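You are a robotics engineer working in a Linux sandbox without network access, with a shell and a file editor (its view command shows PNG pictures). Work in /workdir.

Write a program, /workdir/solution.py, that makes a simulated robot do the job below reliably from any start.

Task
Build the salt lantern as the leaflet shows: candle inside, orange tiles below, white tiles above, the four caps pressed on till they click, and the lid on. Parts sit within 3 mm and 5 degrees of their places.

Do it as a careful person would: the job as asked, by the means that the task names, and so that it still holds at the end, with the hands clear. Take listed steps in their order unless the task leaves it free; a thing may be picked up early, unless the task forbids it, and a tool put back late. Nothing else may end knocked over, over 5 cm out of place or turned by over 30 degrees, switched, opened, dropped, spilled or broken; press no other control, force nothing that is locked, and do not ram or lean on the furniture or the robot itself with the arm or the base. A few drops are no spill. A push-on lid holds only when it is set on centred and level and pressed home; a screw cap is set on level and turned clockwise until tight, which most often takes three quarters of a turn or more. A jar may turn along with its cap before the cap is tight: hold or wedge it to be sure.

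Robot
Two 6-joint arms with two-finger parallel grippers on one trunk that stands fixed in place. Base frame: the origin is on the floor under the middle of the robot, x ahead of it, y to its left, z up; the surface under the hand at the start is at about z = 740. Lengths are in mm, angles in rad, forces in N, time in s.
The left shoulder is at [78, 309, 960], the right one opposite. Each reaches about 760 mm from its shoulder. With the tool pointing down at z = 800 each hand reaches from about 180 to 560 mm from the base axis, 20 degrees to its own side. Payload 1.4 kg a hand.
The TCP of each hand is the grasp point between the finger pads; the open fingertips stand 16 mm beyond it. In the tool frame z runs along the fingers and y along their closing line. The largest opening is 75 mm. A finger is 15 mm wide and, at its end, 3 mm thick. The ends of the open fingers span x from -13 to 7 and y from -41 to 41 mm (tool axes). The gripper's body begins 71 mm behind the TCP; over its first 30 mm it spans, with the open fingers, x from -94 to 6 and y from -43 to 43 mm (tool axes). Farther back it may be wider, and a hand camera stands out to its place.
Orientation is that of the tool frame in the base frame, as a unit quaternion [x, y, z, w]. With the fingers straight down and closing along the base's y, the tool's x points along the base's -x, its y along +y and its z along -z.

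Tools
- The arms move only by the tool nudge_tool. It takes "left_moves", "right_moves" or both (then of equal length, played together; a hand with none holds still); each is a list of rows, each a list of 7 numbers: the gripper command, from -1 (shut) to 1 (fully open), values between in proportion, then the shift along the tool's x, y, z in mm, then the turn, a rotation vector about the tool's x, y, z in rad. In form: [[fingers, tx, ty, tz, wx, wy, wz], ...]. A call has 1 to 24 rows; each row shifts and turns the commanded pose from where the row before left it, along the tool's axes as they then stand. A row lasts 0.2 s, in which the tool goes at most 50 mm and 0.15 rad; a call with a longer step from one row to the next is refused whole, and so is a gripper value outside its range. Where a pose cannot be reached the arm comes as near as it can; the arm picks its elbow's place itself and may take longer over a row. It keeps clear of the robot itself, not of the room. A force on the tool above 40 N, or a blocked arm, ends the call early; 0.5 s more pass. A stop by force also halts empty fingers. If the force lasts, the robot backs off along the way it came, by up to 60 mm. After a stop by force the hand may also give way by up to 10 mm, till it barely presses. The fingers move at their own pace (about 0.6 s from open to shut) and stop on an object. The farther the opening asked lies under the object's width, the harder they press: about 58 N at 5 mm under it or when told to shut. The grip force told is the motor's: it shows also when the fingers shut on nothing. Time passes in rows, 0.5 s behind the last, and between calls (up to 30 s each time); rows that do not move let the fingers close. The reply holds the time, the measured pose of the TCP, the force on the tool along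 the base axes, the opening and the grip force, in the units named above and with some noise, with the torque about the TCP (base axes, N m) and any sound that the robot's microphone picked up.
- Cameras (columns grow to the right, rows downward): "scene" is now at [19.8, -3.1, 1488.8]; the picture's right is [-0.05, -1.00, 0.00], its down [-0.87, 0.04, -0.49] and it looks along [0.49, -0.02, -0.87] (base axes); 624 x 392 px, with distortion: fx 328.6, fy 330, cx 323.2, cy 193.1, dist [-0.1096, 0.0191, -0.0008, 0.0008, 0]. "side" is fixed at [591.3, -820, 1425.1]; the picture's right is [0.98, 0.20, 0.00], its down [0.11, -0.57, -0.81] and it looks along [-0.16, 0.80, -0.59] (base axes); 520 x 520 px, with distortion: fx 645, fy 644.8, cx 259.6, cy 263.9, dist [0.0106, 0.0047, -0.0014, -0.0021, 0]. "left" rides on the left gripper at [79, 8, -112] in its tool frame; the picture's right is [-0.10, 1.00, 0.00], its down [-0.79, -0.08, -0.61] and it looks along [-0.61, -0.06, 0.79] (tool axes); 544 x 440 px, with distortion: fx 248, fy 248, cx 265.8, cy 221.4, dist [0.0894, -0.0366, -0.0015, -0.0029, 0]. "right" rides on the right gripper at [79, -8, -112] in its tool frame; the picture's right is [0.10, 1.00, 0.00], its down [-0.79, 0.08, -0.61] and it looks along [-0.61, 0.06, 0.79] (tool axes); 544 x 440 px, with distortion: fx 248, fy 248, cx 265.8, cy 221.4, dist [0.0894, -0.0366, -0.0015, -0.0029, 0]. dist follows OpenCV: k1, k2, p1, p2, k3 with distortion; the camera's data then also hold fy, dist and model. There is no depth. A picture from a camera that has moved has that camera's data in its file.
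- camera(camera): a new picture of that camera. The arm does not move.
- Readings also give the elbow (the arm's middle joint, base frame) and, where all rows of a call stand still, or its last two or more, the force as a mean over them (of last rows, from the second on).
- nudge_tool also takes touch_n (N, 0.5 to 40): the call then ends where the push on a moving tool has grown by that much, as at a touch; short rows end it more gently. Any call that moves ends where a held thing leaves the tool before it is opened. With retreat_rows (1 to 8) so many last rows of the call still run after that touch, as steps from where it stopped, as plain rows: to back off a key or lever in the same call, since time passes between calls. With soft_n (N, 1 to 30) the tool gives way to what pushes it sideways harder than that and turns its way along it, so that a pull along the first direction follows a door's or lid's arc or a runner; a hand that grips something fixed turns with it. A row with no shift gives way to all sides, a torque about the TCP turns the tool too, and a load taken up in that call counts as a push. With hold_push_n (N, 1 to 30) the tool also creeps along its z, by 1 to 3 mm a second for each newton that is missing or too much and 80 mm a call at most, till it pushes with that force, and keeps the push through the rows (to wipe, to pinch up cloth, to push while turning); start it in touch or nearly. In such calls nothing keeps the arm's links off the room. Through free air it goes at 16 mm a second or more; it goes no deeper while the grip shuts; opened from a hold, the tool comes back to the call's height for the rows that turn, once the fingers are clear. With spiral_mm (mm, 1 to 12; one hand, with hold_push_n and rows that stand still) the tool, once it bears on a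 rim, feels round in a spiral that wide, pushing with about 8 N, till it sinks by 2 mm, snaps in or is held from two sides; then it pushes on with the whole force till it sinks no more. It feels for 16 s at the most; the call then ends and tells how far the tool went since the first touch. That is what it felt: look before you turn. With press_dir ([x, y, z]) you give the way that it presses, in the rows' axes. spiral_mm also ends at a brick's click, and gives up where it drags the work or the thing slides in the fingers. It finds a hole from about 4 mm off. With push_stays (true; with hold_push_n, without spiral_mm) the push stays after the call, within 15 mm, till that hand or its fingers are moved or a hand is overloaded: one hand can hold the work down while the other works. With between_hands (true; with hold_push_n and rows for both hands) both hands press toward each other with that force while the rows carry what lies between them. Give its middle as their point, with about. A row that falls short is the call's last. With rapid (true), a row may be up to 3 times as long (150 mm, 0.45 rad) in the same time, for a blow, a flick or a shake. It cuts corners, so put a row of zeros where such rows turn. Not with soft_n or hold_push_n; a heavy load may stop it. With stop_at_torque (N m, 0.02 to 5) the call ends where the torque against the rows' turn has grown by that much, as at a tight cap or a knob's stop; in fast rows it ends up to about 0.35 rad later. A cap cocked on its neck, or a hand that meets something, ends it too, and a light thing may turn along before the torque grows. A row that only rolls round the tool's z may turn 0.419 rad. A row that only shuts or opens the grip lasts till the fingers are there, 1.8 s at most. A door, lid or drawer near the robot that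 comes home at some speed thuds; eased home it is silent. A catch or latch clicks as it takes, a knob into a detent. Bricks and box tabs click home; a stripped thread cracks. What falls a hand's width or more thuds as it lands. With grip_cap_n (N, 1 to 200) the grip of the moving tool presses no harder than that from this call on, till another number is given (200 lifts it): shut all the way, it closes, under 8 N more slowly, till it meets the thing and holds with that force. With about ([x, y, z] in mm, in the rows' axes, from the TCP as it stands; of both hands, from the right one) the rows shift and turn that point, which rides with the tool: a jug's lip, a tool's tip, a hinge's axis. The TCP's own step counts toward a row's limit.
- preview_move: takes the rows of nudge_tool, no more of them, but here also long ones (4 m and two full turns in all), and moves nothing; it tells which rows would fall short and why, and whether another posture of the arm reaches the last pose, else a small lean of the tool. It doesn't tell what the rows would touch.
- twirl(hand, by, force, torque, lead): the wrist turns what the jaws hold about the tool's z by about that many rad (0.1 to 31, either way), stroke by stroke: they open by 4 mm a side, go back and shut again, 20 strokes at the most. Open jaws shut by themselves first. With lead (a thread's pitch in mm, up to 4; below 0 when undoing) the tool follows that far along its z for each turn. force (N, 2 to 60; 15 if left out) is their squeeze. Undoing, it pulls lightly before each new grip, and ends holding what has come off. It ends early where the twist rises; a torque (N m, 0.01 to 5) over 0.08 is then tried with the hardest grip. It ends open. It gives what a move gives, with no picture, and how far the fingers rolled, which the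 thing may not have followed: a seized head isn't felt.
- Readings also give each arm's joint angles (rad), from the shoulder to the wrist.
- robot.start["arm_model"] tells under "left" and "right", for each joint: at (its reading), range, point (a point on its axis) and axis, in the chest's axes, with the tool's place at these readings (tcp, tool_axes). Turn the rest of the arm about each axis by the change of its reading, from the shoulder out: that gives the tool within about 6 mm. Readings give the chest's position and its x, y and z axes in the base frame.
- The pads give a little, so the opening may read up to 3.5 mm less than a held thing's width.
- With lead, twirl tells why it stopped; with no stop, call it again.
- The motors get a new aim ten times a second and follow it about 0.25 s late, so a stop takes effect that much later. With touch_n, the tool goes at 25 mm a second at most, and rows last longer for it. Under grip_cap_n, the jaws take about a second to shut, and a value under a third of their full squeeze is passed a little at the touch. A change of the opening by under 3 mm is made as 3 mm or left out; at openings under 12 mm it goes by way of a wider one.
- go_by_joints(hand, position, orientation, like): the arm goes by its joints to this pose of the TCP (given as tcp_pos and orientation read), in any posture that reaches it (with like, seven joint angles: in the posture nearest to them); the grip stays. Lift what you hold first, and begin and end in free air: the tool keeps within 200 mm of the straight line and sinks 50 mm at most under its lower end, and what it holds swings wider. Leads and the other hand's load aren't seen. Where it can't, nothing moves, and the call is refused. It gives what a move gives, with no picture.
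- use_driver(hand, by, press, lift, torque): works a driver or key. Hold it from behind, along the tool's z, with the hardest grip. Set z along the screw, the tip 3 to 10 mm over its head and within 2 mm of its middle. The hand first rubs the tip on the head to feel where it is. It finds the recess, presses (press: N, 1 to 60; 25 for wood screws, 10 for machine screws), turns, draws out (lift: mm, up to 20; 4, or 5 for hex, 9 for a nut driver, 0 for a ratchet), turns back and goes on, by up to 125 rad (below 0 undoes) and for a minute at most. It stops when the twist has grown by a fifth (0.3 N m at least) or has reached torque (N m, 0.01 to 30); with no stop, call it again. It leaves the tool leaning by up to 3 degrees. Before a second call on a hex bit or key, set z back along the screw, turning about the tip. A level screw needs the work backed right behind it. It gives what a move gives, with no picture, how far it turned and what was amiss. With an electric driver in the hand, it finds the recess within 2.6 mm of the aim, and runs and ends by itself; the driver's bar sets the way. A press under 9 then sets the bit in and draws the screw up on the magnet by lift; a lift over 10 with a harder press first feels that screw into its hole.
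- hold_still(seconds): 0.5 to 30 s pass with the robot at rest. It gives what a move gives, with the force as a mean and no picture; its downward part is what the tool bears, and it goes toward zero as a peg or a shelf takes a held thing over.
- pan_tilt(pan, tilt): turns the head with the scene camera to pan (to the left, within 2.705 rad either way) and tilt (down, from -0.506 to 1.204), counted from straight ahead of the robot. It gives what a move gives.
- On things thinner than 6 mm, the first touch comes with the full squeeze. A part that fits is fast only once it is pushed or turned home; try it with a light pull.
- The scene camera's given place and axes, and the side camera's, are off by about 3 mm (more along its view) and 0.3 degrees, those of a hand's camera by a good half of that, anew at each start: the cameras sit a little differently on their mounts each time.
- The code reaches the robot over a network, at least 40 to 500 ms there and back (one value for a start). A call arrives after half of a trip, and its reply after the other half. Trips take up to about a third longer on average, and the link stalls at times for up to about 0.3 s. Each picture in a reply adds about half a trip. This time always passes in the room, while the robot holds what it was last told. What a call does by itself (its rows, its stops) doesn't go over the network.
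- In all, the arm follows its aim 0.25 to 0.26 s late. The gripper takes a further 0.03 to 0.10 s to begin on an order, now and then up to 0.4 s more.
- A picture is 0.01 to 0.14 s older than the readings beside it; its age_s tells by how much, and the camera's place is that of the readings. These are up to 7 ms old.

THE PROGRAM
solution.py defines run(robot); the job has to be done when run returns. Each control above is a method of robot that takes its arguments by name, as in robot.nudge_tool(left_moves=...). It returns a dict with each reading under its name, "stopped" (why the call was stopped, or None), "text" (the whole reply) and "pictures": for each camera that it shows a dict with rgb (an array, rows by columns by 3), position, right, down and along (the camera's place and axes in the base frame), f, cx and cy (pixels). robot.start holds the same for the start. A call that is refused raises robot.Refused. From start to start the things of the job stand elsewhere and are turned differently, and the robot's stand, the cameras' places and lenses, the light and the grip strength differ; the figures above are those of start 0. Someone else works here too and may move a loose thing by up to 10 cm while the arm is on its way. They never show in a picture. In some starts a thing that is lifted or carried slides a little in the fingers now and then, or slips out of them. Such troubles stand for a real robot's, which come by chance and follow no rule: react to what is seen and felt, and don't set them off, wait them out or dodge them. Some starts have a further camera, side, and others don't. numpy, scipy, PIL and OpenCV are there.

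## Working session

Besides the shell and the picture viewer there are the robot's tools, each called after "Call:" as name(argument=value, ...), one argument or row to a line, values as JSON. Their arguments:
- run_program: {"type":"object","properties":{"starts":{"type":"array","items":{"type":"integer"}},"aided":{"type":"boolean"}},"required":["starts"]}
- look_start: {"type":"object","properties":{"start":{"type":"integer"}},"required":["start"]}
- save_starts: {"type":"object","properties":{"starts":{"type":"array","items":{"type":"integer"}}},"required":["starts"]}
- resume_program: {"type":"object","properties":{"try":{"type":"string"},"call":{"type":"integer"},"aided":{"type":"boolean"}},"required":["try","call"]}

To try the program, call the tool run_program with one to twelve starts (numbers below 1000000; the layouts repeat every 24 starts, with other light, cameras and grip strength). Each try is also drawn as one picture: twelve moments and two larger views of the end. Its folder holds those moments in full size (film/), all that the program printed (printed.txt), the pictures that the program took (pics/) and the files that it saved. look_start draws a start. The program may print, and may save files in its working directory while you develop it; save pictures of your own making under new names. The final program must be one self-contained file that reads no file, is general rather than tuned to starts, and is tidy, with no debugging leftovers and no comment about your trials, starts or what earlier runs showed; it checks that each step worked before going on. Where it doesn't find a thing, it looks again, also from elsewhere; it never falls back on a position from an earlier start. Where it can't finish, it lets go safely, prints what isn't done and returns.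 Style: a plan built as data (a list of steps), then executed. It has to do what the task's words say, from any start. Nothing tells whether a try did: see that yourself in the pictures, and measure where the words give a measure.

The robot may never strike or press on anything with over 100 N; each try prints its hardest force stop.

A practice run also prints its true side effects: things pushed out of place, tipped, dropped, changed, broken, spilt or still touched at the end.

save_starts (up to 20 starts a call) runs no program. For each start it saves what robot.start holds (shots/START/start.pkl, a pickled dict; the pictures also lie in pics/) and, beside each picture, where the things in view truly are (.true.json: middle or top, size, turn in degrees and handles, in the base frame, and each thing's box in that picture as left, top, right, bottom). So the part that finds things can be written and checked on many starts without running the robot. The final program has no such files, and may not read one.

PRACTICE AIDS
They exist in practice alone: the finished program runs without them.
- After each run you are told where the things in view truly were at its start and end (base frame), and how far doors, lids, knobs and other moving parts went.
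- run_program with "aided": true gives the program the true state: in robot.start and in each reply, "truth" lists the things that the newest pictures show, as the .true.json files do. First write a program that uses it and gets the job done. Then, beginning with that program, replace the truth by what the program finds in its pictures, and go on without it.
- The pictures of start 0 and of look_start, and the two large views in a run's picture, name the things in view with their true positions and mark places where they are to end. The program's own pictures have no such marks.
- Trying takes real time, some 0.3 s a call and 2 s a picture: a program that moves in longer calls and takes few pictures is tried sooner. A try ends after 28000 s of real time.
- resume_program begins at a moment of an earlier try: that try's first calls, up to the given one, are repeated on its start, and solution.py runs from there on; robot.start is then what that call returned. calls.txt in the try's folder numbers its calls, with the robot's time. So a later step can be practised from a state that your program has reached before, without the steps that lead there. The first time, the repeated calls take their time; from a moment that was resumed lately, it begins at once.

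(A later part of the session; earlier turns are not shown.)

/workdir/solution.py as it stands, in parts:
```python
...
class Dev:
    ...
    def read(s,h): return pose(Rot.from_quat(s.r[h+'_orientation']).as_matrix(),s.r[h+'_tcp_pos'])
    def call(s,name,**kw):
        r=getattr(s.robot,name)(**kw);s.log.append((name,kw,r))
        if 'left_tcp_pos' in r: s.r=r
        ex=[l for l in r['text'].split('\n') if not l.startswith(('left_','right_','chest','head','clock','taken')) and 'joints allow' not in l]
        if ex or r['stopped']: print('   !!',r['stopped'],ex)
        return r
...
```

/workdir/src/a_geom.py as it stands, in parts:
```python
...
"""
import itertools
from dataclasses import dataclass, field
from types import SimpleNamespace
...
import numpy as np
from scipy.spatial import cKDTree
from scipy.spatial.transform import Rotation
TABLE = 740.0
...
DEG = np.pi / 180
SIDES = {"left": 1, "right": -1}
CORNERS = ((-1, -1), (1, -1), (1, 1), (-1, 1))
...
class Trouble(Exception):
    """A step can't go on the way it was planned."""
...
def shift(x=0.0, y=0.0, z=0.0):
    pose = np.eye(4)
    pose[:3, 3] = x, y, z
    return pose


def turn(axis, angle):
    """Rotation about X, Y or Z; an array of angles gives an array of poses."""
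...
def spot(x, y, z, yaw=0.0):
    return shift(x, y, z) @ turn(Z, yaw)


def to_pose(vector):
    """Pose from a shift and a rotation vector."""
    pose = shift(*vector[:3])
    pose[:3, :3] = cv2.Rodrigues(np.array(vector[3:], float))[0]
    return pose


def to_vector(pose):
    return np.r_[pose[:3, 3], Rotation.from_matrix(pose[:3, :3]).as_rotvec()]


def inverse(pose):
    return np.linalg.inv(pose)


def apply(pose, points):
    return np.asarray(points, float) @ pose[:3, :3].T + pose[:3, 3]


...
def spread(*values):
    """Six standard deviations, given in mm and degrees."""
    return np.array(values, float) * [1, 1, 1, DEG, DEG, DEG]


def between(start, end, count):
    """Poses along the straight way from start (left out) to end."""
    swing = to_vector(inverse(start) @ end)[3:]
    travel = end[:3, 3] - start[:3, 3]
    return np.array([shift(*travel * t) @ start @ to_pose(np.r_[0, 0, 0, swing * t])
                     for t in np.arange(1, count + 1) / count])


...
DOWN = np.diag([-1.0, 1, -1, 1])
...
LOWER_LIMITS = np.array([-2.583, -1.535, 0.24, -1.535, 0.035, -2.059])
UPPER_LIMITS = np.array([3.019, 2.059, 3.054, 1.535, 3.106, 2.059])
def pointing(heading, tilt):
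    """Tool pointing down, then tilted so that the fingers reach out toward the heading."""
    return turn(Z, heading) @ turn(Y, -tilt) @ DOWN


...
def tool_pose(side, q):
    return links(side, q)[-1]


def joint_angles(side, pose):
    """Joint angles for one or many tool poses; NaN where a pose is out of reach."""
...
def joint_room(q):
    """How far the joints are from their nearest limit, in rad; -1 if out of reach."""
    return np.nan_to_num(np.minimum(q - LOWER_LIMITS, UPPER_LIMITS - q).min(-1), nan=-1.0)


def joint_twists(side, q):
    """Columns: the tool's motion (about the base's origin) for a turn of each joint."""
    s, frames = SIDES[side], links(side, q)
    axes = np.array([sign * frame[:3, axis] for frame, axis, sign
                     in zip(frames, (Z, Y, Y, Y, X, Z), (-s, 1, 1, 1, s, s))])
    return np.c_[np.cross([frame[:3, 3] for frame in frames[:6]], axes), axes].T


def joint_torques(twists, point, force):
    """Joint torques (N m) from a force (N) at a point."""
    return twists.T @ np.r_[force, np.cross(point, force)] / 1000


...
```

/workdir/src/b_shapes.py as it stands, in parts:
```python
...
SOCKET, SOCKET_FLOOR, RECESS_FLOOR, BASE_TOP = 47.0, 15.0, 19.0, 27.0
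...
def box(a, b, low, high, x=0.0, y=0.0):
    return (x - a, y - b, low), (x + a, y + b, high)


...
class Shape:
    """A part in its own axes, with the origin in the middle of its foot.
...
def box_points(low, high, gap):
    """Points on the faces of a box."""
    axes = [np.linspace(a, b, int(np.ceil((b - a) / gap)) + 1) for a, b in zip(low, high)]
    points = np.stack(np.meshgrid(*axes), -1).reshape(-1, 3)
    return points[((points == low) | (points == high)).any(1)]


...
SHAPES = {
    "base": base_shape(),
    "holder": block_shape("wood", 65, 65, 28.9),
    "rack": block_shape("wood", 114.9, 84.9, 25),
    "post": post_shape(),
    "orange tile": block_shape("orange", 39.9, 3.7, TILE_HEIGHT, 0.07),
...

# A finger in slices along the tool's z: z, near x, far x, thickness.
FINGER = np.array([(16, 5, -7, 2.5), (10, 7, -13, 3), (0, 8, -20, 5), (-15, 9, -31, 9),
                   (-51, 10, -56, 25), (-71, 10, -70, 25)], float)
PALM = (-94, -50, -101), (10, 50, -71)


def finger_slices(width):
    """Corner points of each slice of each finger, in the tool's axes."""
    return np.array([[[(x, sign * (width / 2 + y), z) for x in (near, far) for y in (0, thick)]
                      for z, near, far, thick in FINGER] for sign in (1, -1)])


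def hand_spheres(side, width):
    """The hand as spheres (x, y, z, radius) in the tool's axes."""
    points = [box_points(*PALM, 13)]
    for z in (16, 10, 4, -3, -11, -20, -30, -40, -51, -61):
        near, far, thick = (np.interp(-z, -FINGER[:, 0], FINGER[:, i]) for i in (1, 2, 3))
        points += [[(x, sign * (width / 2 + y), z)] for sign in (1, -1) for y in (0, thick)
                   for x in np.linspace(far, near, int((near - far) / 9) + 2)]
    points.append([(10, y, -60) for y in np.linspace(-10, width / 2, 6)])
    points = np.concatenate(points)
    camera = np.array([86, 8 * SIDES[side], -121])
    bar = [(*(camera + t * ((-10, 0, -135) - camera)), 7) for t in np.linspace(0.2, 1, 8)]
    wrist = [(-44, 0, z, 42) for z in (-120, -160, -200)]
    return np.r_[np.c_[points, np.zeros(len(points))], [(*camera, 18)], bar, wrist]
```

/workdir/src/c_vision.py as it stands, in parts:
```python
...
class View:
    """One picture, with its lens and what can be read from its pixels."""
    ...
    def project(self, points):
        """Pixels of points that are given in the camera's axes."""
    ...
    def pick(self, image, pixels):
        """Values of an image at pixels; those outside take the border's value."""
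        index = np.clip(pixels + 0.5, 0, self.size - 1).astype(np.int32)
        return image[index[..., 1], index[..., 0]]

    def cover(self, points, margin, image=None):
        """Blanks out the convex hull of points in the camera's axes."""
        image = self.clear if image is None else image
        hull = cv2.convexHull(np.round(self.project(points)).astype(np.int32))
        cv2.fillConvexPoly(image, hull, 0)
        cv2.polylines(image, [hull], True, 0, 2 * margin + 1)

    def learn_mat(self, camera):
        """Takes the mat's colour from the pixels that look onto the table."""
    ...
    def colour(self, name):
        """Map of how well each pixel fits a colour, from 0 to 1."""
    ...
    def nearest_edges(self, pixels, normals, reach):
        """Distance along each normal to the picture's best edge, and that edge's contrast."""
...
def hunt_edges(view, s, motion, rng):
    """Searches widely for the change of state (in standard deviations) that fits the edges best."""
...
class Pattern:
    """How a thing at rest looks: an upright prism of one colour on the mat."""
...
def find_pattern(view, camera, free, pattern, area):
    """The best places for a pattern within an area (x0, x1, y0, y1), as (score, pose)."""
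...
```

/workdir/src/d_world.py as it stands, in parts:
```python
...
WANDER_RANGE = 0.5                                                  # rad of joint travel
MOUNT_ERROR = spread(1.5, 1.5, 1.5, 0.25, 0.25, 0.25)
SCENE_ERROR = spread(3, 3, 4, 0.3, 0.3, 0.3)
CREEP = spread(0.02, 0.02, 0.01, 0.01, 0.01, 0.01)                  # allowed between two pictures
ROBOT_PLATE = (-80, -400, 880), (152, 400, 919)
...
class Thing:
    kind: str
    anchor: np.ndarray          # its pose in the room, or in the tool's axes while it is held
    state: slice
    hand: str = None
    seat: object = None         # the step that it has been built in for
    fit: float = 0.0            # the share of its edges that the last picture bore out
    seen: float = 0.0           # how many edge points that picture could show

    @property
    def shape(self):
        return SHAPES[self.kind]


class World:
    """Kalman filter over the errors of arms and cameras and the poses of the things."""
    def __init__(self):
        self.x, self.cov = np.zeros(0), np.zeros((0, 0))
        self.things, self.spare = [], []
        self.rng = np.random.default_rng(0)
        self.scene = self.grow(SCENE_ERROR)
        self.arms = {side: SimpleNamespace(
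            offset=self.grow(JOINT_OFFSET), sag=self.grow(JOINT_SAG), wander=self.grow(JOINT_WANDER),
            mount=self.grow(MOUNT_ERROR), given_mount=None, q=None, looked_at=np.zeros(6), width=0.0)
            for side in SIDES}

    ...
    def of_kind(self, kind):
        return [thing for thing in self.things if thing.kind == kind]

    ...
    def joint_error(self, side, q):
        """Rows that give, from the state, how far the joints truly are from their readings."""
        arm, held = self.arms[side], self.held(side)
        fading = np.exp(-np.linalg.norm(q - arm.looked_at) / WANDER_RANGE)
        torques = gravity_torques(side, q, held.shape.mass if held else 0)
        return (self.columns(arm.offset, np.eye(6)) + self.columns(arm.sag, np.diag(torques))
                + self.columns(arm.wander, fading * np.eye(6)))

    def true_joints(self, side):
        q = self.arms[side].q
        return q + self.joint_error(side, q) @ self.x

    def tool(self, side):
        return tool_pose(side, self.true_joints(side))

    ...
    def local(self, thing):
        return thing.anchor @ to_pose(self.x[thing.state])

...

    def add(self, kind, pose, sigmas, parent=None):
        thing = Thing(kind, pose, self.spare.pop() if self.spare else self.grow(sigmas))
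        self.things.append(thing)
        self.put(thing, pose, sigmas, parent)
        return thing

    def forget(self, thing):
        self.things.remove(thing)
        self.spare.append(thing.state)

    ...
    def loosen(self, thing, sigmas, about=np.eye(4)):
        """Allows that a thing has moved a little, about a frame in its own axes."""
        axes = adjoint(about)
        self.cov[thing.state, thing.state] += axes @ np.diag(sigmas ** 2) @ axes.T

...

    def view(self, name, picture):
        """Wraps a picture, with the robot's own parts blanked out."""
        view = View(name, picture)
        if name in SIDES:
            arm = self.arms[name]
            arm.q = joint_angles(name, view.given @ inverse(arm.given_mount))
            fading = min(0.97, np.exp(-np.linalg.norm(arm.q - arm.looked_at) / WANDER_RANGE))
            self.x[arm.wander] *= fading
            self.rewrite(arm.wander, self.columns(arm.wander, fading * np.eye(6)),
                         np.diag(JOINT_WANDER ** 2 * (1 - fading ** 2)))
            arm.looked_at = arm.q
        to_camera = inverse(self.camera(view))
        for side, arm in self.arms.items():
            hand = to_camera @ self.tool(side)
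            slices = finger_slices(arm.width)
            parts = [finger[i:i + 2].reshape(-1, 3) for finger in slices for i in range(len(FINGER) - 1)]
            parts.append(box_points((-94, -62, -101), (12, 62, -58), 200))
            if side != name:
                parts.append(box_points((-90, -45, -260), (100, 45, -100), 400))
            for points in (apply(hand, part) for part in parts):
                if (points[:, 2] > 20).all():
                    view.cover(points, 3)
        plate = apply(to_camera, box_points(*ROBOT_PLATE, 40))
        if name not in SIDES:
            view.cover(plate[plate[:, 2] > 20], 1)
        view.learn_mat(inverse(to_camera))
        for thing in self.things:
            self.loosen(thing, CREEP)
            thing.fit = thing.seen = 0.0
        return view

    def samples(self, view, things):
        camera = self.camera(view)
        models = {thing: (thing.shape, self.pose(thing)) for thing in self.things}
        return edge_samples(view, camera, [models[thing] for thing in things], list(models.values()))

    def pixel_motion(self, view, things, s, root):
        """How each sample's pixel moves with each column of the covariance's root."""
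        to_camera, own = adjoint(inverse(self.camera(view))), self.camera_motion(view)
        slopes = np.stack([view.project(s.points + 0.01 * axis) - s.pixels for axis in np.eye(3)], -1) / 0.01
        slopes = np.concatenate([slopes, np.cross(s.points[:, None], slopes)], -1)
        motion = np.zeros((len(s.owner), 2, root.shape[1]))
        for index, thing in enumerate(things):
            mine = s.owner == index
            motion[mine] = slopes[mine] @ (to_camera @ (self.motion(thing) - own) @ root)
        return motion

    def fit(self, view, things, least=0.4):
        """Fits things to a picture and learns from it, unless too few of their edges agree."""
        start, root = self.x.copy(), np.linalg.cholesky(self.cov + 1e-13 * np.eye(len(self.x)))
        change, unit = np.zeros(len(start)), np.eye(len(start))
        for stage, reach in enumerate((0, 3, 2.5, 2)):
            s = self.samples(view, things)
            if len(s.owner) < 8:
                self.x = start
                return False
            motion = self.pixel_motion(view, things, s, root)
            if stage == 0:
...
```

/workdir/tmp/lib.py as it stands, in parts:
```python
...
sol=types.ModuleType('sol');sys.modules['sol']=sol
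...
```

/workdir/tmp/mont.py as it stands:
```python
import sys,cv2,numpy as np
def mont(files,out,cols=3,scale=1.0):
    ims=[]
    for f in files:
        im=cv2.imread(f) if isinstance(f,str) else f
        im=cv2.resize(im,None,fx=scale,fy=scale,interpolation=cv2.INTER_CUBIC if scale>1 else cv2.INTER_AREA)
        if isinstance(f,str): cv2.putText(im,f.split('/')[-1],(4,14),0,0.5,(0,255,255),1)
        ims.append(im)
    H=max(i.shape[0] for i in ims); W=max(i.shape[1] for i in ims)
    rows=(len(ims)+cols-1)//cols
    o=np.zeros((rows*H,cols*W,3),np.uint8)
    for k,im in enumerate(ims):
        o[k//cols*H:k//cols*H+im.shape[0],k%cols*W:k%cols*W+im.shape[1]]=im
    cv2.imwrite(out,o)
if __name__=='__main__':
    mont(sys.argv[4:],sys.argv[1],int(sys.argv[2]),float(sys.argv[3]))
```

View /workdir/tmp/a.png

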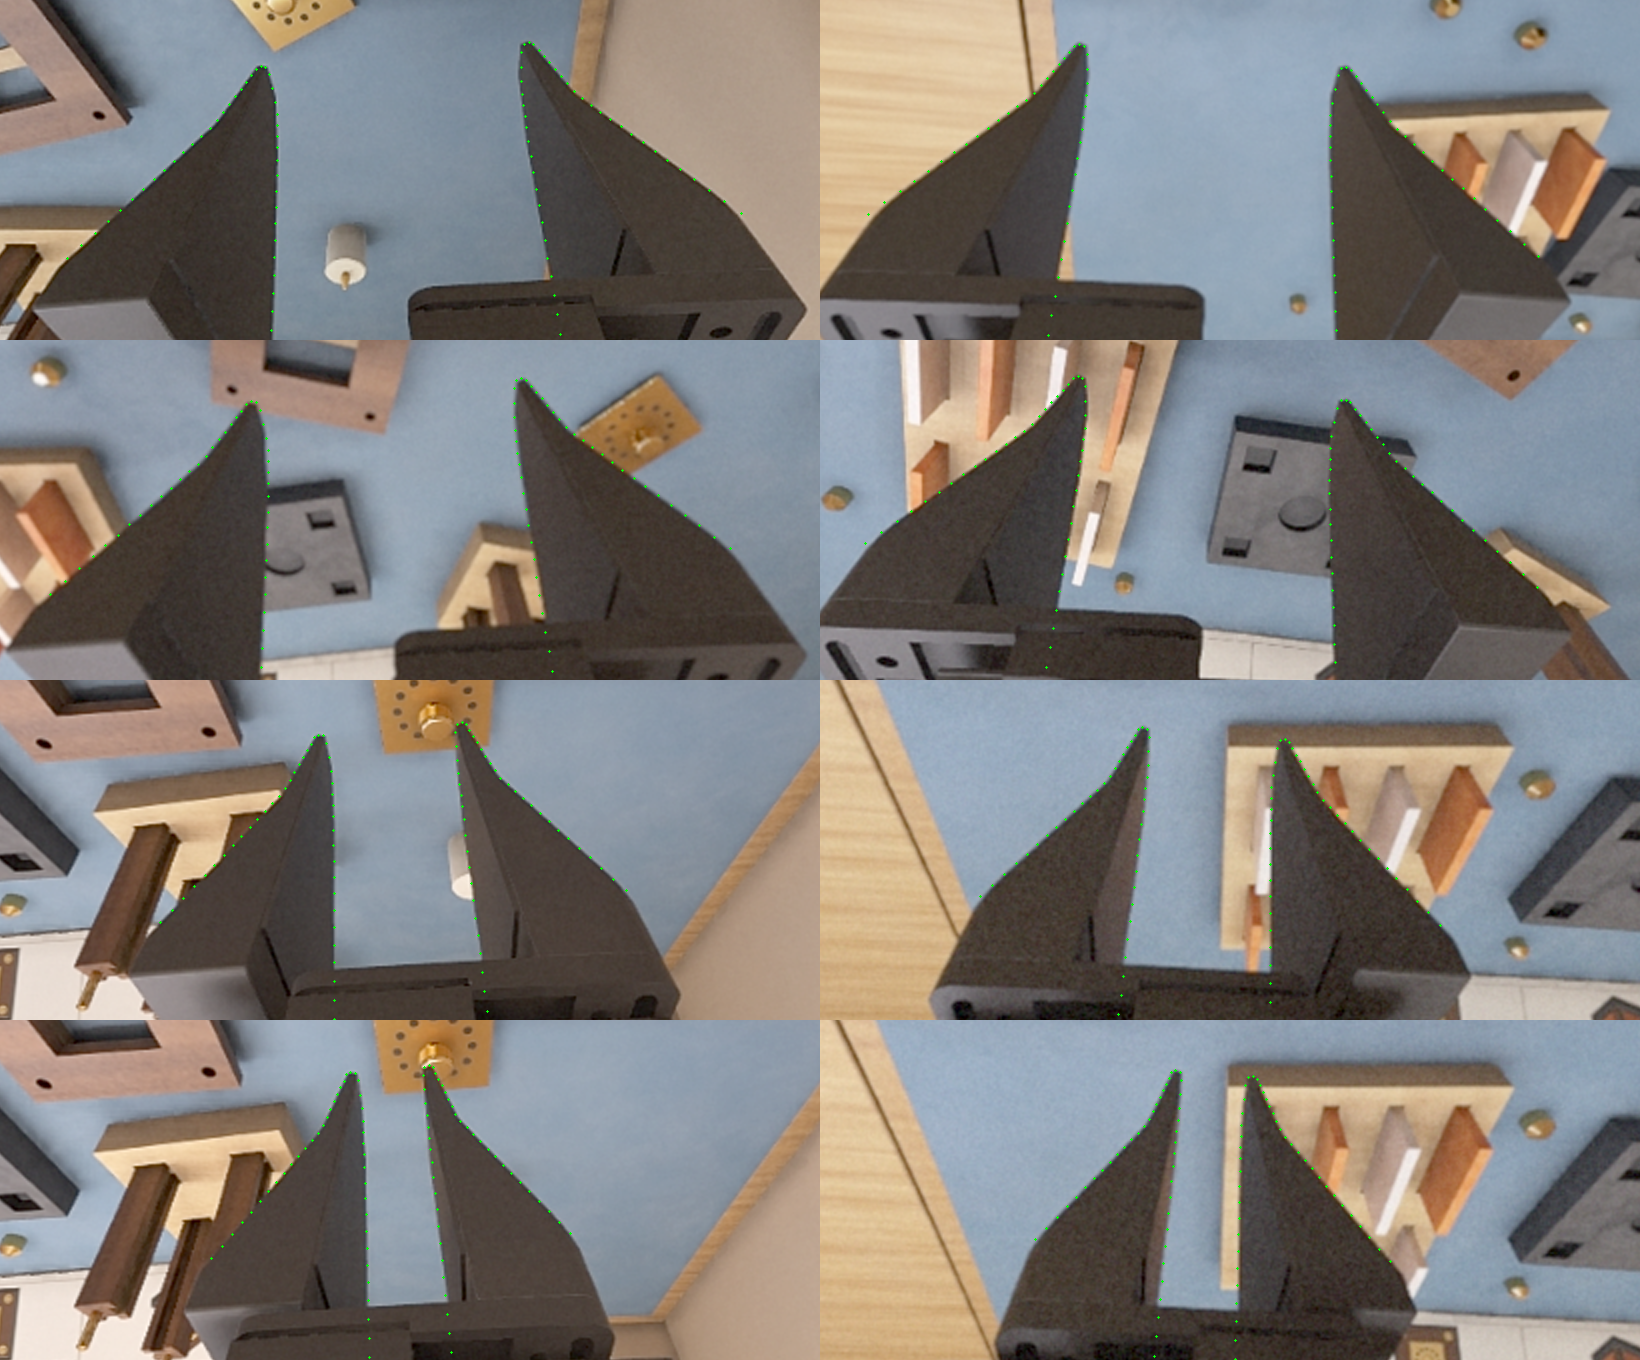

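```bash
cd /workdir && python3 - <<'EOF'
import re
p='src/b_shapes.py';s=open(p).read()
i=s.index('# A finger in slices')
s=s[:i]+'''# A finger in slices along the tool's z: z, near x, far x, thickness.
FINGER = np.array([(16.5, 6.5, 3, 2.7), (14, 6.7, -7.5, 3.1), (4.6, 7, -17.5, 4.6), (-12.7, 7.7, -30, 7.3),
                   (-51, 8, -56.5, 23.5), (-71, 10, -70, 25)])
FINGER_OUTLINE = np.array([(7.8, 21, -45.6), (7.7, 7.3, -12.75), (6.6, 2.75, 16.65), (5.9, 0.05, 16.5),
                           (-7.5, 0.25, 13.9), (-17.5, 0.7, 4.6), (-37, 1.15, -23.1)])
PALM = (-94, -50, -101), (10, 50, -71)


def fingers_shape(width):
    """The outline that a hand's camera sees of its own fingers."""
    outline = FINGER_OUTLINE + [0, width / 2, 0]
    edges = np.stack([outline[:-1], outline[1:]], 1)
    return Shape("slate", [edges, edges * [1, -1, 1]], [PALM])


def finger_slices(width):
    """Corner points of each slice of each finger, in the tool's axes."""
    return np.array([[[(x, sign * (width / 2 + y), z) for x in (near, far) for y in (0, thick)]
                      for z, near, far, thick in FINGER] for sign in (1, -1)])


@functools.lru_cache(None)
def hand_spheres(side, width):
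    """The hand as spheres (x, y, z, radius) in the tool's axes."""
    points = [box_points(*PALM, 13)]
    for z in (16.5, 14, 9, 3, -4, -12, -21, -31, -41, -51, -61):
        near, far, thick = (np.interp(-z, -FINGER[:, 0], FINGER[:, i]) for i in (1, 2, 3))
        points += [[(x, sign * (width / 2 + y), z)] for sign in (1, -1) for y in (0, thick)
                   for x in np.linspace(far, near, int((near - far) / 9) + 2)]
    points.append([(x, y, z) for x, z in ((10, -60), (10, -66), (10, -77), (10, -90))
                   for y in np.linspace(-40, 40, 13)])
    points = np.concatenate(points)
    camera = np.array([86, 8 * SIDES[side], -121])
    bar = [(*(camera + t * ((-10, 0, -135) - camera)), 7) for t in np.linspace(0.2, 1, 8)]
    wrist = [(-44, 0, z, 42) for z in (-120, -160, -200)]
    return np.r_[np.c_[points, np.zeros(len(points))], [(*camera, 18)], bar, wrist]
'''
open(p,'w').write(s)
p='src/a_geom.py';s=open(p).read()
s=s.replace('import itertools\n','import functools\nimport itertools\n').replace('from scipy.spatial import','from scipy.sparse.csgraph import dijkstra\nfrom scipy.spatial import')
open(p,'w').write(s)
p='src/d_world.py';s=open(p).read()
s=s.replace('spread(1.5, 1.5, 1.5, 0.25, 0.25, 0.25)','spread(1, 1, 1, 0.2, 0.2, 0.2)')
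s=s.replace('''    kind: str
    anchor: np.ndarray ''','''    kind: str
    shape: Shape
    anchor: np.ndarray ''').replace('''
    @property
    def shape(self):
        return SHAPES[self.kind]
''','')
s=s.replace('''    def add(self, kind, pose, sigmas, parent=None):
        thing = Thing(kind, pose, self.spare''','''    def add(self, kind, pose, sigmas, parent=None, shape=None):
        thing = Thing(kind, shape or SHAPES[kind], pose, self.spare''')
s=s.replace('''    def view(self, name, picture):
        """Wraps a picture, with the robot's own parts blanked out."""
        view = View(name, picture)
        if name in SIDES:
            arm = self.arms[name]
            arm.q = joint_angles(name, view.given @ inverse(arm.given_mount))
''','''    def view(self, name, picture):
        """Wraps a new picture, and lets the time since the last one tell on the state."""
        view = View(name, picture)
        if name in SIDES:
            arm = self.arms[name]
            mount = inverse(tool_pose(name, arm.q)) @ view.given
            if not arm.mounts or np.linalg.norm(mount[:3, 3] - arm.given_mount[:3, 3]) < 1.2:
                arm.mounts.append(to_vector(mount))
                arm.given_mount = to_pose(np.median(arm.mounts[:25], 0))
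            arm.q = joint_angles(name, view.given @ inverse(arm.given_mount))
''').replace('given_mount=None, q=None,','mounts=[], given_mount=None, q=None,\n           ')
i=s.index('        to_camera = inverse(self.camera(view))\n        for side, arm');j=s.index('    def samples(')
s=s[:i]+'''        for thing in self.things:
            self.loosen(thing, CREEP)
            thing.fit = thing.seen = 0.0
        view.learn_mat(self.camera(view))
        return view

    def blank_robot(self, view):
        """Blanks the robot's own parts out of a picture."""
        to_camera = inverse(self.camera(view))
        for side, arm in self.arms.items():
            parts = [finger[i:i + 2].reshape(-1, 3) for finger in finger_slices(arm.width)
                     for i in range(len(FINGER) - 1)]
            parts.append(box_points((-94, -50, -101), (8, 50, -58), 200))
            if side != view.name:
                parts += [box_points((-86, -42, -260), (-2, 42, -100), 400),
                          box_points((0, -20, -135), (100, 20, -105), 400)]
            for points in (apply(to_camera @ self.tool(side), part) for part in parts):
                if (points[:, 2] > 20).all():
                    view.cover(points, 2)
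        if view.name not in SIDES:
            plate = apply(to_camera, box_points(*ROBOT_PLATE, 40))
            view.cover(plate[plate[:, 2] > 20], 1)

    def fit_fingers(self, view):
        """Learns from the fingers' outline how a camera sits on its hand."""
        fingers = self.add("fingers", np.eye(4), np.full(6, 1e-4), shape=fingers_shape(self.arms[view.name].width))
        fingers.hand = view.name
        self.fit(view, [fingers], 0.3)
        self.forget(fingers)

'''+s[j:]
i=s.index('    def fit(self')
s=s[:i]+'''    def trial_fit(self, view, things):
        """Fits things to a picture and tells how well that went; nothing is kept yet."""
        start, root = self.x, np.linalg.cholesky(self.cov + 1e-13 * np.eye(len(self.x)))
        change, unit = np.zeros(len(start)), np.eye(len(start))
        try:
            for reach in (0, 3, 2.5, 2):
                s = self.samples(view, things)
                if len(s.owner) < 6:
                    return None
                motion = self.pixel_motion(view, things, s, root)
                if reach:
                    offset, contrast = view.nearest_edges(s.pixels, s.normals, reach)
                    rows, step = np.einsum("ni,nij->nj", s.normals, motion), 0 * change
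                    for scale in np.linspace(reach / 2.5, reach / 4, 3):
                        weight = s.weight * contrast / (1 + ((offset - rows @ step) / scale) ** 2) ** 2
                        sureness = unit + rows.T @ (rows * weight[:, None])
                        step = np.linalg.solve(sureness, rows.T @ (weight * offset) - change)
                    change = change + step
                elif (motion ** 2).sum((1, 2)).mean() > 1.5:
                    change = hunt_edges(view, s, motion, self.rng)
                self.x = start + root @ change
        finally:
            self.x = start
        agrees = (abs(offset - rows @ step) < np.where(s.sharp, 0.8, 1.6)) & (contrast > 0.15)
        agrees &= view.pick(view.colour("mat"), s.pixels + 2.5 * s.normals * s.inward[:, None]) < 0.8
        worth = np.where(s.inward != 0, 1, 0.4)
        seen, good = (np.bincount(s.owner, w, len(things)) for w in (worth, worth * agrees))
        return SimpleNamespace(things=things, seen=seen, good=good, share=good.sum() / seen.sum(),
                               surprise=np.linalg.norm(change), x=start + root @ change,
                               cov=root @ np.linalg.solve(sureness, root.T))

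    def note_fit(self, trial):
        for thing, seen, good in zip(trial.things, trial.seen, trial.good):
            thing.seen, thing.fit = seen, good / max(seen, 1)

    def keep_fit(self, trial):
        self.note_fit(trial)
        self.x, self.cov = trial.x, (trial.cov + trial.cov.T) / 2
        for thing in self.things:
            thing.anchor, self.x[thing.state] = self.local(thing), 0

    def fit(self, view, things, least=0.5):
        """Learns from a picture of things, leaving out those that aren't where they were."""
        trial = self.trial_fit(view, things) if things else None
        if not trial:
            return False
        self.note_fit(trial)
        steady = [thing for thing in things if thing.seen and thing.fit > 0.35]
        if steady and any(thing.seen > 8 and thing not in steady for thing in things):
            trial = self.trial_fit(view, steady)
        if not trial or trial.share < least:
            return False
        self.keep_fit(trial)
        return True

    def fit_moved(self, view, thing, sigmas, about=np.eye(4), least=0.45):
        """Fits one thing, first where it was and then allowing that it has moved by sigmas.

        Returns None if it isn't borne out, else whether it had moved.
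        """
        steady, cov = self.trial_fit(view, [thing]), self.cov.copy()
        self.loosen(thing, sigmas, about)
        loose = [self.trial_fit(view, [thing]) for _ in range(1 if steady and steady.share > 0.75 else 3)]
        self.cov = cov
        moved = max(filter(None, loose), key=lambda trial: trial.share, default=None)
        best = moved if moved and (not steady or moved.share > steady.share + 0.06) else steady
        if best:
            self.note_fit(best)
        if not best or best.share < least:
            return None
        self.keep_fit(best)
        return best is moved
'''
open(p,'w').write(s)
EOF
cat > src/e_motion.py <<'EOF'


# ---------------------------------------------------------------- moving

STIFFNESS = np.array([80, 80, 80, 10, 10, 10.0])                    # N m for each rad
STICTION = np.array([0.2, 0.4, -0.45, 0.55, 0.4, 0.35]) * DEG       # about what a joint stays behind
FULL_OPENING = 75.0
PARKED = {"left": spot(275, 385, 975) @ DOWN, "right": spot(215, -500, 975) @ DOWN}


@dataclass(eq=False)
class Obstacle:
    pose: np.ndarray
    boxes: np.ndarray
    owner: object = None


def gaps(tools, spheres, obstacles, far=40.0):
    """For each tool pose, the gap between the spheres and each obstacle, up to far."""
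    points = spheres[:, :3] @ tools[:, :3, :3].transpose(0, 2, 1) + tools[:, None, :3, 3]
    low, high = (points - spheres[:, 3:]).min(1) - far, (points + spheres[:, 3:]).max(1) + far
    out = np.full((len(tools), len(obstacles)), far)
    for index, obstacle in enumerate(obstacles):
        for corners in obstacle.boxes:
            middle, half = apply(obstacle.pose, corners.mean(0)), (corners[1] - corners[0]) / 2
            extent = abs(obstacle.pose[:3, :3]) @ half
            near = ((middle + extent > low) & (middle - extent < high)).all(1)
            if near.any():
                beyond = abs((points[near] - middle) @ obstacle.pose[:3, :3]) - half
                gap = np.linalg.norm(beyond.clip(0), axis=2) + beyond.max(2).clip(None, 0) - spheres[:, 3]
                out[near, index] = np.minimum(out[near, index], gap.min(1))
    return out


def find_route(side, start, goal, spheres, obstacles, rng, wanted=16.0):
    """Joint waypoints from one tool pose to another that keep clear of the obstacles."""
    ends = np.array([start, goal])
    end_gaps = np.minimum(gaps(ends, spheres, obstacles) - 1.5, wanted)

    def is_free(a, b):
        tools = tool_pose(side, np.linspace(a, b, int(abs(a - b).max() / 0.02) + 3))
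        away = np.linalg.norm(tools[:, None, :3, 3] - ends[:, :3, 3], axis=2)
        needed = (end_gaps + 0.2 * (away[..., None] - 12).clip(0)).min(1).clip(None, wanted)
        return (gaps(tools, spheres, obstacles, wanted + 1) >= needed).all()

    poses = [start, goal] + [shift(z=up) @ end for end in ends for up in (25, 50, 80, 110, 150, 190)]
    for _ in range(3):
        nodes = joint_angles(side, np.array(poses))
        usable = (joint_room(nodes) > 0.07) & (gaps(np.array(poses), spheres, obstacles).min(1) > end_gaps.min())
        nodes = nodes[usable | (np.arange(len(nodes)) < 2)]
        tips = tool_pose(side, nodes)[:, :3, 3]
        cost = (np.linalg.norm(tips[:, None] - tips, axis=2) + 100 * abs(nodes[:, None] - nodes).max(2) + 30)
        checked = np.eye(len(nodes), dtype=bool)
        while (~checked).any() and checked.sum() < 500:
            lengths, before = dijkstra(cost, indices=0, return_predecessors=True)
            if not np.isfinite(lengths[1]):
                break
            path = [1]
            while path[0]:
                path.insert(0, before[path[0]])
            for a, b in zip(path, path[1:]):
                if not checked[a, b]:
                    checked[a, b] = checked[b, a] = True
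                    if not is_free(nodes[a], nodes[b]):
                        cost[a, b] = cost[b, a] = 0
                        break
            else:
                return nodes[path]
        for _ in range(25):
            pose = between(start, goal, 8)[rng.integers(8)]
            pose[:3, 3] += rng.uniform((-160, -90, 0), (30, 90, 200))
            poses.append(pose @ turn(Y, rng.uniform(-0.3, 0.4)))
    raise Trouble(f"no free way for the {side} hand")


class Rig:
    """The robot, driven in true poses: the world model's errors are taken out of each command."""

    def __init__(self, robot):
        self.robot, self.world, self.room = robot, World(), []
        self.note(robot.start)
        self.command = {side: self.reading(side) for side in SIDES}
        self.opening = dict.fromkeys(SIDES, FULL_OPENING)
        self.trim = {side: np.zeros(6) for side in SIDES}
        for side in SIDES:
            self.world.view(side, robot.start["pictures"][side])

    def note(self, reply):
        self.reply = reply
        for side, arm in self.world.arms.items():
            arm.q, arm.width = joint_angles(side, self.reading(side)), reply[side + "_gripper_width"]
            if np.isnan(arm.q).any():
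                arm.q = np.delete(reply[side + "_joint angles"], 2)

    def reading(self, side):
        pose = shift(*self.reply[side + "_tcp_pos"])
        pose[:3, :3] = Rotation.from_quat(self.reply[side + "_orientation"]).as_matrix()
        return pose

    def play(self, side, joints):
        """Commands one set of joint angles a row; returns what the robot said meanwhile."""
        poses, rows, said = [], [], ""
        for pose in tool_pose(side, np.clip(joints, LOWER_LIMITS + 0.01, UPPER_LIMITS - 0.01)):
            last = poses[-1] if poses else self.command[side]
            step = to_vector(inverse(last) @ pose)
            poses += list(between(last, pose, int(max(np.linalg.norm(step[:3]) / 48, np.linalg.norm(step[3:]) / 0.145)) + 1))
        for last, pose in zip([self.command[side]] + poses, poses):
            rows.append([self.opening[side] / FULL_OPENING * 2 - 1] + to_vector(inverse(last) @ pose).tolist())
        for first in range(0, len(rows), 24):
            self.note(self.robot.nudge_tool(**{side + "_moves": rows[first:first + 24]}))
            self.command[side] = poses[min(first + 24, len(rows)) - 1]
            said += self.reply["text"]
            if self.reply["stopped"] or "out of reach" in self.reply["text"]:
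                self.command[side], self.trim[side] = self.reading(side), np.zeros(6)
                raise Trouble(f"the {side} arm fell short: {self.reply['stopped'] or 'out of reach'}")
        return said

    def commanded(self, side):
        return joint_angles(side, self.command[side])

    def joints_for(self, side, pose, force=(0, 0, 0)):
        """The command that brings the tool truly to a pose, and has it push there with a force."""
        q = joint_angles(side, pose)
        if joint_room(q) < 0:
            raise Trouble(f"the {side} arm can't reach that far")
        point, held = pose[:3, 3], self.world.held(side)
        weight = (0, 0, 9.8 * held.shape.mass if held else 0)
        give = joint_torques(joint_twists(side, q), point, np.add(force, weight)) / STIFFNESS
        return q - self.world.joint_error(side, q) @ self.world.x + give + self.trim[side]

    def sweep(self, side, waypoints, pace=30.0, rest=1):
        """Goes through joint waypoints, easing in and out of each."""
        joints = [self.commanded(side)]
        for goal in waypoints:
            step = to_vector(inverse(tool_pose(side, joints[-1])) @ tool_pose(side, goal))
            count = int(max(np.linalg.norm(step[:3]), 330 * np.linalg.norm(step[3:])) / pace) + 2
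            eased = (1 - np.cos(np.pi * np.arange(1, count + 1) / count)) / 2
            joints += list(joints[-1] + eased[:, None] * (goal - joints[-1]))
        return self.play(side, joints[1:] + joints[-1:] * rest)

    def glide(self, side, pose, pace=12.0, rest=1):
        """Goes straight to a pose."""
        goal = tool_pose(side, self.joints_for(side, pose))
        count = int(np.linalg.norm(goal[:3, 3] - self.command[side][:3, 3]) / pace) + 1
        joints = joint_angles(side, between(self.command[side], goal, count))
        joints = list(joints[~np.isnan(joints).any(1)])
        return self.play(side, joints + joints[-1:] * rest)

    def settle(self, side, pose, tolerance, point=np.zeros(3), tries=3):
        """Works a point of the tool up to its place against the joints' friction."""
        for _ in range(tries):
            miss = np.linalg.norm(apply(self.world.tool(side), point) - apply(pose, point))
            if miss < tolerance:
                return
            goal = self.joints_for(side, pose)
            self.play(side, [goal + STICTION * size for size in (2.5, -2.5, 2, -1.5, 1, -0.5, 0, 0)])
            self.trim[side] += 0.5 * np.clip(joint_angles(side, pose) - self.world.true_joints(side), -0.01, 0.01)

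    def grip(self, side, opening, rest=2):
        self.opening[side] = opening
        self.play(side, [self.commanded(side)] * rest)
        return self.world.arms[side].width

    def obstacles(self, side, without=()):
        """Everything that a hand has to keep clear of."""
        other = next(name for name in SIDES if name != side)
        hand = Obstacle(self.world.tool(other), np.array([((-95, -65, -240), (15, 65, 17)),
                                                          ((0, -30, -145), (105, 30, -100))], float))
        return self.room + [hand] + [Obstacle(self.world.pose(thing), thing.shape.bulk, thing)
                                     for thing in self.world.things if not thing.hand and thing not in without]

    def travel(self, side, goal):
        """Goes to a pose through free air."""
        spheres, held = hand_spheres(side, round(max(self.world.arms[side].width, self.opening[side]))), self.world.held(side)
        if held:
            skin = apply(self.world.local(held), held.shape.skin)
            spheres = np.r_[spheres, np.c_[skin, np.zeros(len(skin))]]
        self.trim[side] = np.zeros(6)
        self.joints_for(side, goal)
        route = find_route(side, self.world.tool(side), goal, spheres, self.obstacles(side), self.world.rng)
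        self.sweep(side, [self.joints_for(side, tool_pose(side, q)) for q in route[1:]], 24.0 if held else 30.0, 2)

    def is_parked(self, side):
        return np.linalg.norm(self.world.tool(side)[:3, 3] - PARKED[side][:3, 3]) < 30

    def park(self, side):
        if not self.is_parked(side):
            self.travel(side, PARKED[side])

    def picture(self, name, fingers=False):
        view = self.world.view(name, self.robot.camera(camera=name)["pictures"][name])
        if fingers:
            self.world.fit_fingers(view)
        self.world.blank_robot(view)
        return view

    def look(self, name, but=(), fingers=False):
        """Takes a picture and fits all things at rest to it, but for some."""
        view = self.picture(name, fingers)
        view.placed = self.world.fit(view, [t for t in self.world.things if not t.hand and t not in but])
        return view
EOF
cat > src/f_survey.py <<'EOF'


# ---------------------------------------------------------------- surveying the table

WORK_AREA = (140, 740, -640, 520)
ON_TABLE = spread(4, 4, 0.1, 0.03, 0.03, 3)
STANDING = {
    "rack": Pattern("rack", (115, 85), 0, 25, np.pi),
    "base": Pattern("base", (70, 70), 0, BASE_TOP, np.pi / 2),
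    "frame": Pattern("frame", (63, 63), 14, 25, np.pi / 2, shift(z=14), hole=30),
    "holder": Pattern("holder", (65, 65), 0, 29, np.pi / 2),
    "lid": Pattern("lid", (35, 35), 4, 7, np.pi / 2),
    "candle": Pattern("candle", (19,), 0, 43, 0),
    "cap": Pattern("cap", (9,), 0, 12, 0),
}
LEAST_SCORE = {"rack": 0.25, "base": 0.45, "frame": 0.35, "holder": 0.25, "lid": 0.6, "candle": 0.6, "cap": 0.75}
WANTED = {"cap": 4}
SURVEY_POSES = {
    "left": [(300, 190, 985, -25, 5), (370, 170, 975, 0, 25), (400, 110, 985, -75, 25)],
    "right": [(300, -190, 985, 20, 5), (370, -260, 940, 0, 25), (400, -140, 975, 75, 25)],
}


def hand_at(x, y, z, heading, tilt):
    return shift(x, y, z) @ pointing(heading * DEG, tilt * DEG)


def unexplained(world, view):
    """Mask of the pixels that no known thing accounts for."""
    free, to_camera = view.clear.copy(), inverse(world.camera(view))
    for thing in world.things:
        for corners in thing.shape.bulk:
            points = apply(to_camera @ world.pose(thing), box_points(*corners, 30))
            if (points[:, 2] > 20).sum() > 3:
                view.cover(points[points[:, 2] > 20], 1, free)
    return free


def is_taken(world, pose, pattern):
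    """Whether a pose lies within something known."""
    probe = np.array([[0, 0, 3, 0.7 * min(pattern.half)]])
    known = [Obstacle(world.pose(thing), thing.shape.bulk) for thing in world.things if not thing.hand]
    return bool(known) and gaps(pose[None], probe, known).min() < 0


def contents(world, fixture):
    """Adds what stands in the slots of the holder or the rack."""
    if fixture.kind == "holder":
        return [world.add("post", spot(35 * a, 35 * b, 13, np.pi * (a > 0)),
                          spread(0.4, 0.4, 0.1, 0.2, 0.2, 1), fixture) for a, b in CORNERS]
    if fixture.kind == "rack":
        return [world.add("white tile", spot(x, y, 11), spread(0.5, 0.4, 0.1, 0.5, 0.1, 0.5), fixture)
                for x in (-60, 60) for y in (-60, -20, 20, 60)]
    return []


def discover(world, view, pattern, area=WORK_AREA):
    """Looks in a picture for one more thing of a pattern, and adds it to the world."""
    for score, pose in find_pattern(view, world.camera(view), unexplained(world, view), pattern, area):
        if score < LEAST_SCORE[pattern.kind]:
            break
        if is_taken(world, pose, pattern):
            continue
        thing = world.add(pattern.kind, pose, ON_TABLE)
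        group = [thing] + contents(world, thing)
        if world.fit(view, group, 0.6):
            return thing
        for member in group:
            world.forget(member)
    return None


def discover_missing(world, view, kinds=tuple(STANDING)):
    for kind in kinds:
        while len(world.of_kind(kind)) < WANTED.get(kind, 1) and discover(world, view, STANDING[kind]):
            pass


def sort_tiles(world, view):
    """Tells the four orange tiles from the four white ones."""
    tiles, to_camera = world.of_kind("white tile") + world.of_kind("orange tile"), inverse(world.camera(view))
    line = [(x, 0, z) for x in np.linspace(-36, 36, 9) for z in (45, 50)]
    tiles.sort(key=lambda tile: np.median(view.pick(
        view.tones[..., 1], view.project(apply(to_camera @ world.pose(tile), line)))))
    for index, tile in enumerate(tiles):
        tile.kind = "orange tile" if index < 4 else "white tile"
        tile.shape = SHAPES[tile.kind]


def survey_room(world, view):
    """The table, the robot's plate, the wall beside the mat and the leaflet, as obstacles."""
    gap, free = 4, unexplained(world, view)
    table = np.moveaxis(np.mgrid[300:900:gap, -700:700:gap, TABLE:TABLE + 1][..., 0], 0, -1)
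    pixels = view.project(apply(inverse(world.camera(view)), table))
    mat, paper = (((view.pick(view.colour(name), pixels) > 0.5) * view.pick(free, pixels)).astype(np.uint8)
                  for name in ("mat", "white"))
    wall = table[0, mat.sum(0) > 15, 1].max(initial=470) + 30
    room = [Obstacle(np.eye(4), np.array([corners], float), name) for name, corners in (
        ("table", ((100, -1200, TABLE - 100), (1200, 1200, TABLE))), ("plate", ROBOT_PLATE),
        ("wall", ((-200, wall, 0), (1200, wall + 300, 2000))))]

    paper[table[..., 0] < 540] = 0
    paper = cv2.morphologyEx(cv2.morphologyEx(paper, cv2.MORPH_OPEN, np.ones((3, 3))), cv2.MORPH_CLOSE, np.ones((5, 5)))
    foot = table[1:][(paper[1:] > 0) & (paper[:-1] == 0) & (np.roll(mat, 4, 0)[1:] > 0)]
    leaflet, half = shift(700, 0, TABLE), 700
    if len(foot) > 25:
        slope, offset = max(itertools.product(np.arange(-0.25, 0.25, 0.01), range(540, 800, 3)),
                            key=lambda line: (abs(foot[:, 0] - line[0] * foot[:, 1] - line[1]) < 4).sum())
        behind = (table[..., 0] - slope * table[..., 1] - offset)
        ends = np.percentile(table[(paper > 0) & (behind > 0) & (behind < 90)][:, 1], (0.5, 99.5))
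        leaflet = spot(offset + slope * ends.mean() - 4, ends.mean(), TABLE, -np.arctan(slope))
        half = max(215, np.ptp(ends) / 2)
    return room + [Obstacle(leaflet @ turn(Y, 12 * DEG), np.array([box(60, half, 0, 320, 60)], float), "leaflet")]


def survey(rig):
    """Finds the parts with the head's camera, and lets each arm learn its errors from them."""
    world = rig.world
    for side in SIDES:
        above = shift(z=max(0, PARKED[side][2, 3] - rig.command[side][2, 3])) @ rig.command[side]
        rig.sweep(side, [rig.joints_for(side, pose) for pose in (above, PARKED[side])])
    for pan, tilt in ((0, 1.05), (0.15, 1.0), (-0.15, 1.1)):
        rig.note(rig.robot.pan_tilt(pan=pan, tilt=tilt))
        rig.note(rig.robot.hold_still(seconds=0.5))
        view = rig.picture("scene")
        discover_missing(world, view)
        if all(world.of_kind(kind) for kind in ("base", "holder", "rack")):
            break
    else:
        raise Trouble("the base, the posts' holder and the tiles' rack weren't all found")
    sort_tiles(world, view)
    rig.room = survey_room(world, view)
    for side, poses in SURVEY_POSES.items():
        placed = 0
        for pose in poses * 2:
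            rig.travel(side, hand_at(*pose))
            placed += rig.look(side, fingers=True).placed
            if placed == len(poses):
                break
        if not placed:
            raise Trouble(f"the {side} hand's camera didn't make out the parts")
        rig.park(side)
EOF
cat > src/z_dev.py <<'EOF'


# ================================================================ DEV ONLY
import pickle, time, os, traceback, sys
np.set_printoptions(precision=2, suppress=True, linewidth=220)
DEV = SimpleNamespace(calls=0, n=0, log=[], truth=None, t0=time.time())


def dev_draw(w, v, label=''):
    im = np.ascontiguousarray((255 * (v.rgb[..., ::-1] / 255.) ** .75).astype(np.uint8))
    if w.things:
        s = w.samples(v, w.things)
        if len(s.owner):
            o, c = v.nearest_edges(s.pixels, s.normals, 2)
            for u, a, b, sh in zip(s.pixels, o, c, s.sharp):
                x, y = np.round(u).astype(int)
                im[y, x] = (255, 255, 0) if not sh else (0, 255, 0) if abs(a) < .8 and b > .15 else (0, 0, 255)
    cv2.putText(im, label, (4, 14), 0, 0.5, (0, 255, 255), 1)
    return im


class DevRobot:
    def __init__(s, robot):
        s.r, s.start, s.Refused = robot, robot.start, robot.Refused

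    def __getattr__(s, name):
        def call(**kw):
            dev_flush()
            r = getattr(s.r, name)(**kw)
            DEV.calls += 1
            ex = [l for l in r['text'].split('\n') if not l.startswith(('left_', 'right_', 'chest', 'head', 'clock', 'taken', 'truth')) and 'joints allow' not in l]
            if ex or r['stopped']:
                print('   !!', r['stopped'], ex)
            return r
        return call


def dev_flush():
    if getattr(DEV, 'view', None):
        (w, v, n), DEV.view = DEV.view, None
        cv2.imwrite('v%03d_%s.jpg' % (n, v.name), dev_draw(w, v, '%d call %d' % (n, DEV.calls)), [1, 92])


_picture = Rig.picture
def picture(self, name, fingers=False):
    v = _picture(self, name, fingers)
    DEV.n += 1
    DEV.view = self.world, v, DEV.n
    return v
Rig.picture = picture

_look = Rig.look
def look(self, name, but=(), fingers=False):
    w = self.world
    t0 = w.tool(name) if name in SIDES else None
    v = _look(self, name, but, fingers)
    e = w.tool(name)[:3, 3] - t0[:3, 3] if name in SIDES else ''
    print('    v%d' % DEV.n, name, 'ok' if v.placed else 'UNPLACED', e, ' '.join('%s%.2f' % (t.kind[:3], t.fit) for t in w.things if t.seen > 15 and t.fit < .6))
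    return v
Rig.look = look


def dev_save(rig, name, extra=None):
    state = {k: v for k, v in rig.__dict__.items() if k != 'robot'}
    open(name, 'wb').write(dev_dumps((state, extra, DEV.calls, DEV.n)))


class DevPickler(pickle.Pickler):
    def reducer_override(self, obj):
        if isinstance(obj, type) and obj.__name__ in globals() and globals()[obj.__name__] is obj and obj.__module__ not in ('types',) and not obj.__module__.startswith(('numpy', 'scipy')):
            return eval, ('__import__("builtins").DEVNS["%s"]' % obj.__name__,)
        return NotImplemented


def dev_dumps(x):
    import io
    f = io.BytesIO(); DevPickler(f).dump(x); return f.getvalue()

import builtins
builtins.DEVNS = globals()
EOF
cat > tmp/exp6.py <<'EOF'
def run(robot):
    rig=Rig(DevRobot(robot))
    try: survey(rig)
    except Trouble as e: print('TROUBLE',e)
    dev_flush();dev_save(rig,'survey.pkl');w=rig.world
    for h,a in w.arms.items(): print(h,w.x[a.offset]/DEG,w.x[a.mount][:3])
    print(' '*1500)
    print([len(w.of_kind(k)) for k in STANDING])
EOF
cat >> tmp/lib.py <<'EOF'
import builtins;builtins.DEVNS=sol.__dict__
def loadrig(f):
    st,extra,calls,n=pickle.load(open(f,'rb'));r=Rig.__new__(Rig);r.__dict__.update(st);return r,extra
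EOF
cat src/[a-z]_*.py tmp/exp6.py > solution.py; python3 -c "import solution"
```

```text
(no output)
```

Call:
run_program(
  starts=[41],
)

```text
start 41: the program ran to its end; ended at 49 s after 19 calls; force stops 0; side effects: none; picture: runs/009_start41/film.png
truly, at the start (base frame, mm): battery candle middle [526.0, 305.0, 771.0], turned -44.0 degrees; grooved post middle [489.0, 71.0, 822.0], turned 11.0 degrees; grooved post middle [503.0, 2.0, 822.0], turned 11.0 degrees; grooved post middle [571.0, 15.0, 822.0], turned -169.0 degrees; grooved post middle [558.0, 84.0, 822.0], turned -169.0 degrees; orange salt tile middle [391.0, -275.0, 777.0], turned -6.0 degrees; orange salt tile middle [506.0, -327.0, 777.0], turned -6.0 degrees; orange salt tile middle [383.0, -354.0, 777.0], turned -6.0 degrees; orange salt tile middle [498.0, -407.0, 777.0], turned -6.0 degrees; white salt tile middle [510.0, -287.0, 777.0], turned -6.0 degrees; white salt tile middle [387.0, -315.0, 777.0], turned -6.0 degrees; white salt tile middle [502.0, -367.0, 777.0], turned -6.0 degrees; white salt tile middle [379.0, -394.0, 777.0], turned -6.0 degrees; walnut top frame middle [243.0, 12.0, 759.0], turned -118.0 degrees; brass lantern lid middle [275.0, 197.0, 755.0], turned -32.0 degrees; brass cap middle [199.0, -419.0, 748.0], turned -103.0 degrees
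truly, at the end (base frame, mm): battery candle middle [526.0, 305.0, 771.0], turned -44.0 degrees; grooved post middle [489.0, 71.0, 822.0], turned 11.0 degrees; grooved post middle [503.0, 2.0, 822.0], turned 11.0 degrees; grooved post middle [571.0, 15.0, 822.0], turned -169.0 degrees; grooved post middle [558.0, 84.0, 822.0], turned -169.0 degrees; orange salt tile middle [391.0, -275.0, 777.0], turned -6.0 degrees; orange salt tile middle [506.0, -327.0, 777.0], turned -6.0 degrees; orange salt tile middle [383.0, -354.0, 777.0], turned -6.0 degrees; orange salt tile middle [498.0, -407.0, 777.0], turned -6.0 degrees; white salt tile middle [510.0, -287.0, 777.0], turned -6.0 degrees; white salt tile middle [387.0, -315.0, 777.0], turned -6.0 degrees; white salt tile middle [502.0, -367.0, 777.0], turned -6.0 degrees; white salt tile middle [379.0, -394.0, 777.0], turned -6.0 degrees; walnut top frame middle [243.0, 12.0, 759.0], turned -118.0 degrees; brass lantern lid middle [275.0, 197.0, 755.0], turned -32.0 degrees; brass cap middle [199.0, -419.0, 748.0], turned -103.0 degrees
    v2 left ok [ 5.56 -5.74  1.58] bas0.58
    v3 left ok [-1.26  1.08 -0.08] 
    v4 left ok [ 4.32  1.27 -3.5 ] 
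    v5 right ok [7.05 4.58 1.02] 
    v6 right ok [-0.51 -0.78  0.52] 
    v7 right ok [ 0.89 -1.65  0.48] 
left [ 0.65 -1.97  0.8  -3.77  0.53 -0.75] [-0.77  0.86 -1.15]
right [ 1.05 -0.49 -0.09 -1.92  2.04  1.39] [-0.48 -1.57 -3.81]
                                                                                                                                                                                                                                                                                                                                                                                                                                                                                                                                                                                                                                                                                                                                                                                                                                                                                                                                                                                                                                                                                                                                                                                                                                                                                                                                                                                                                                                                                                                                                            
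[1, 1, 1, 1, 1, 1, 3]
```

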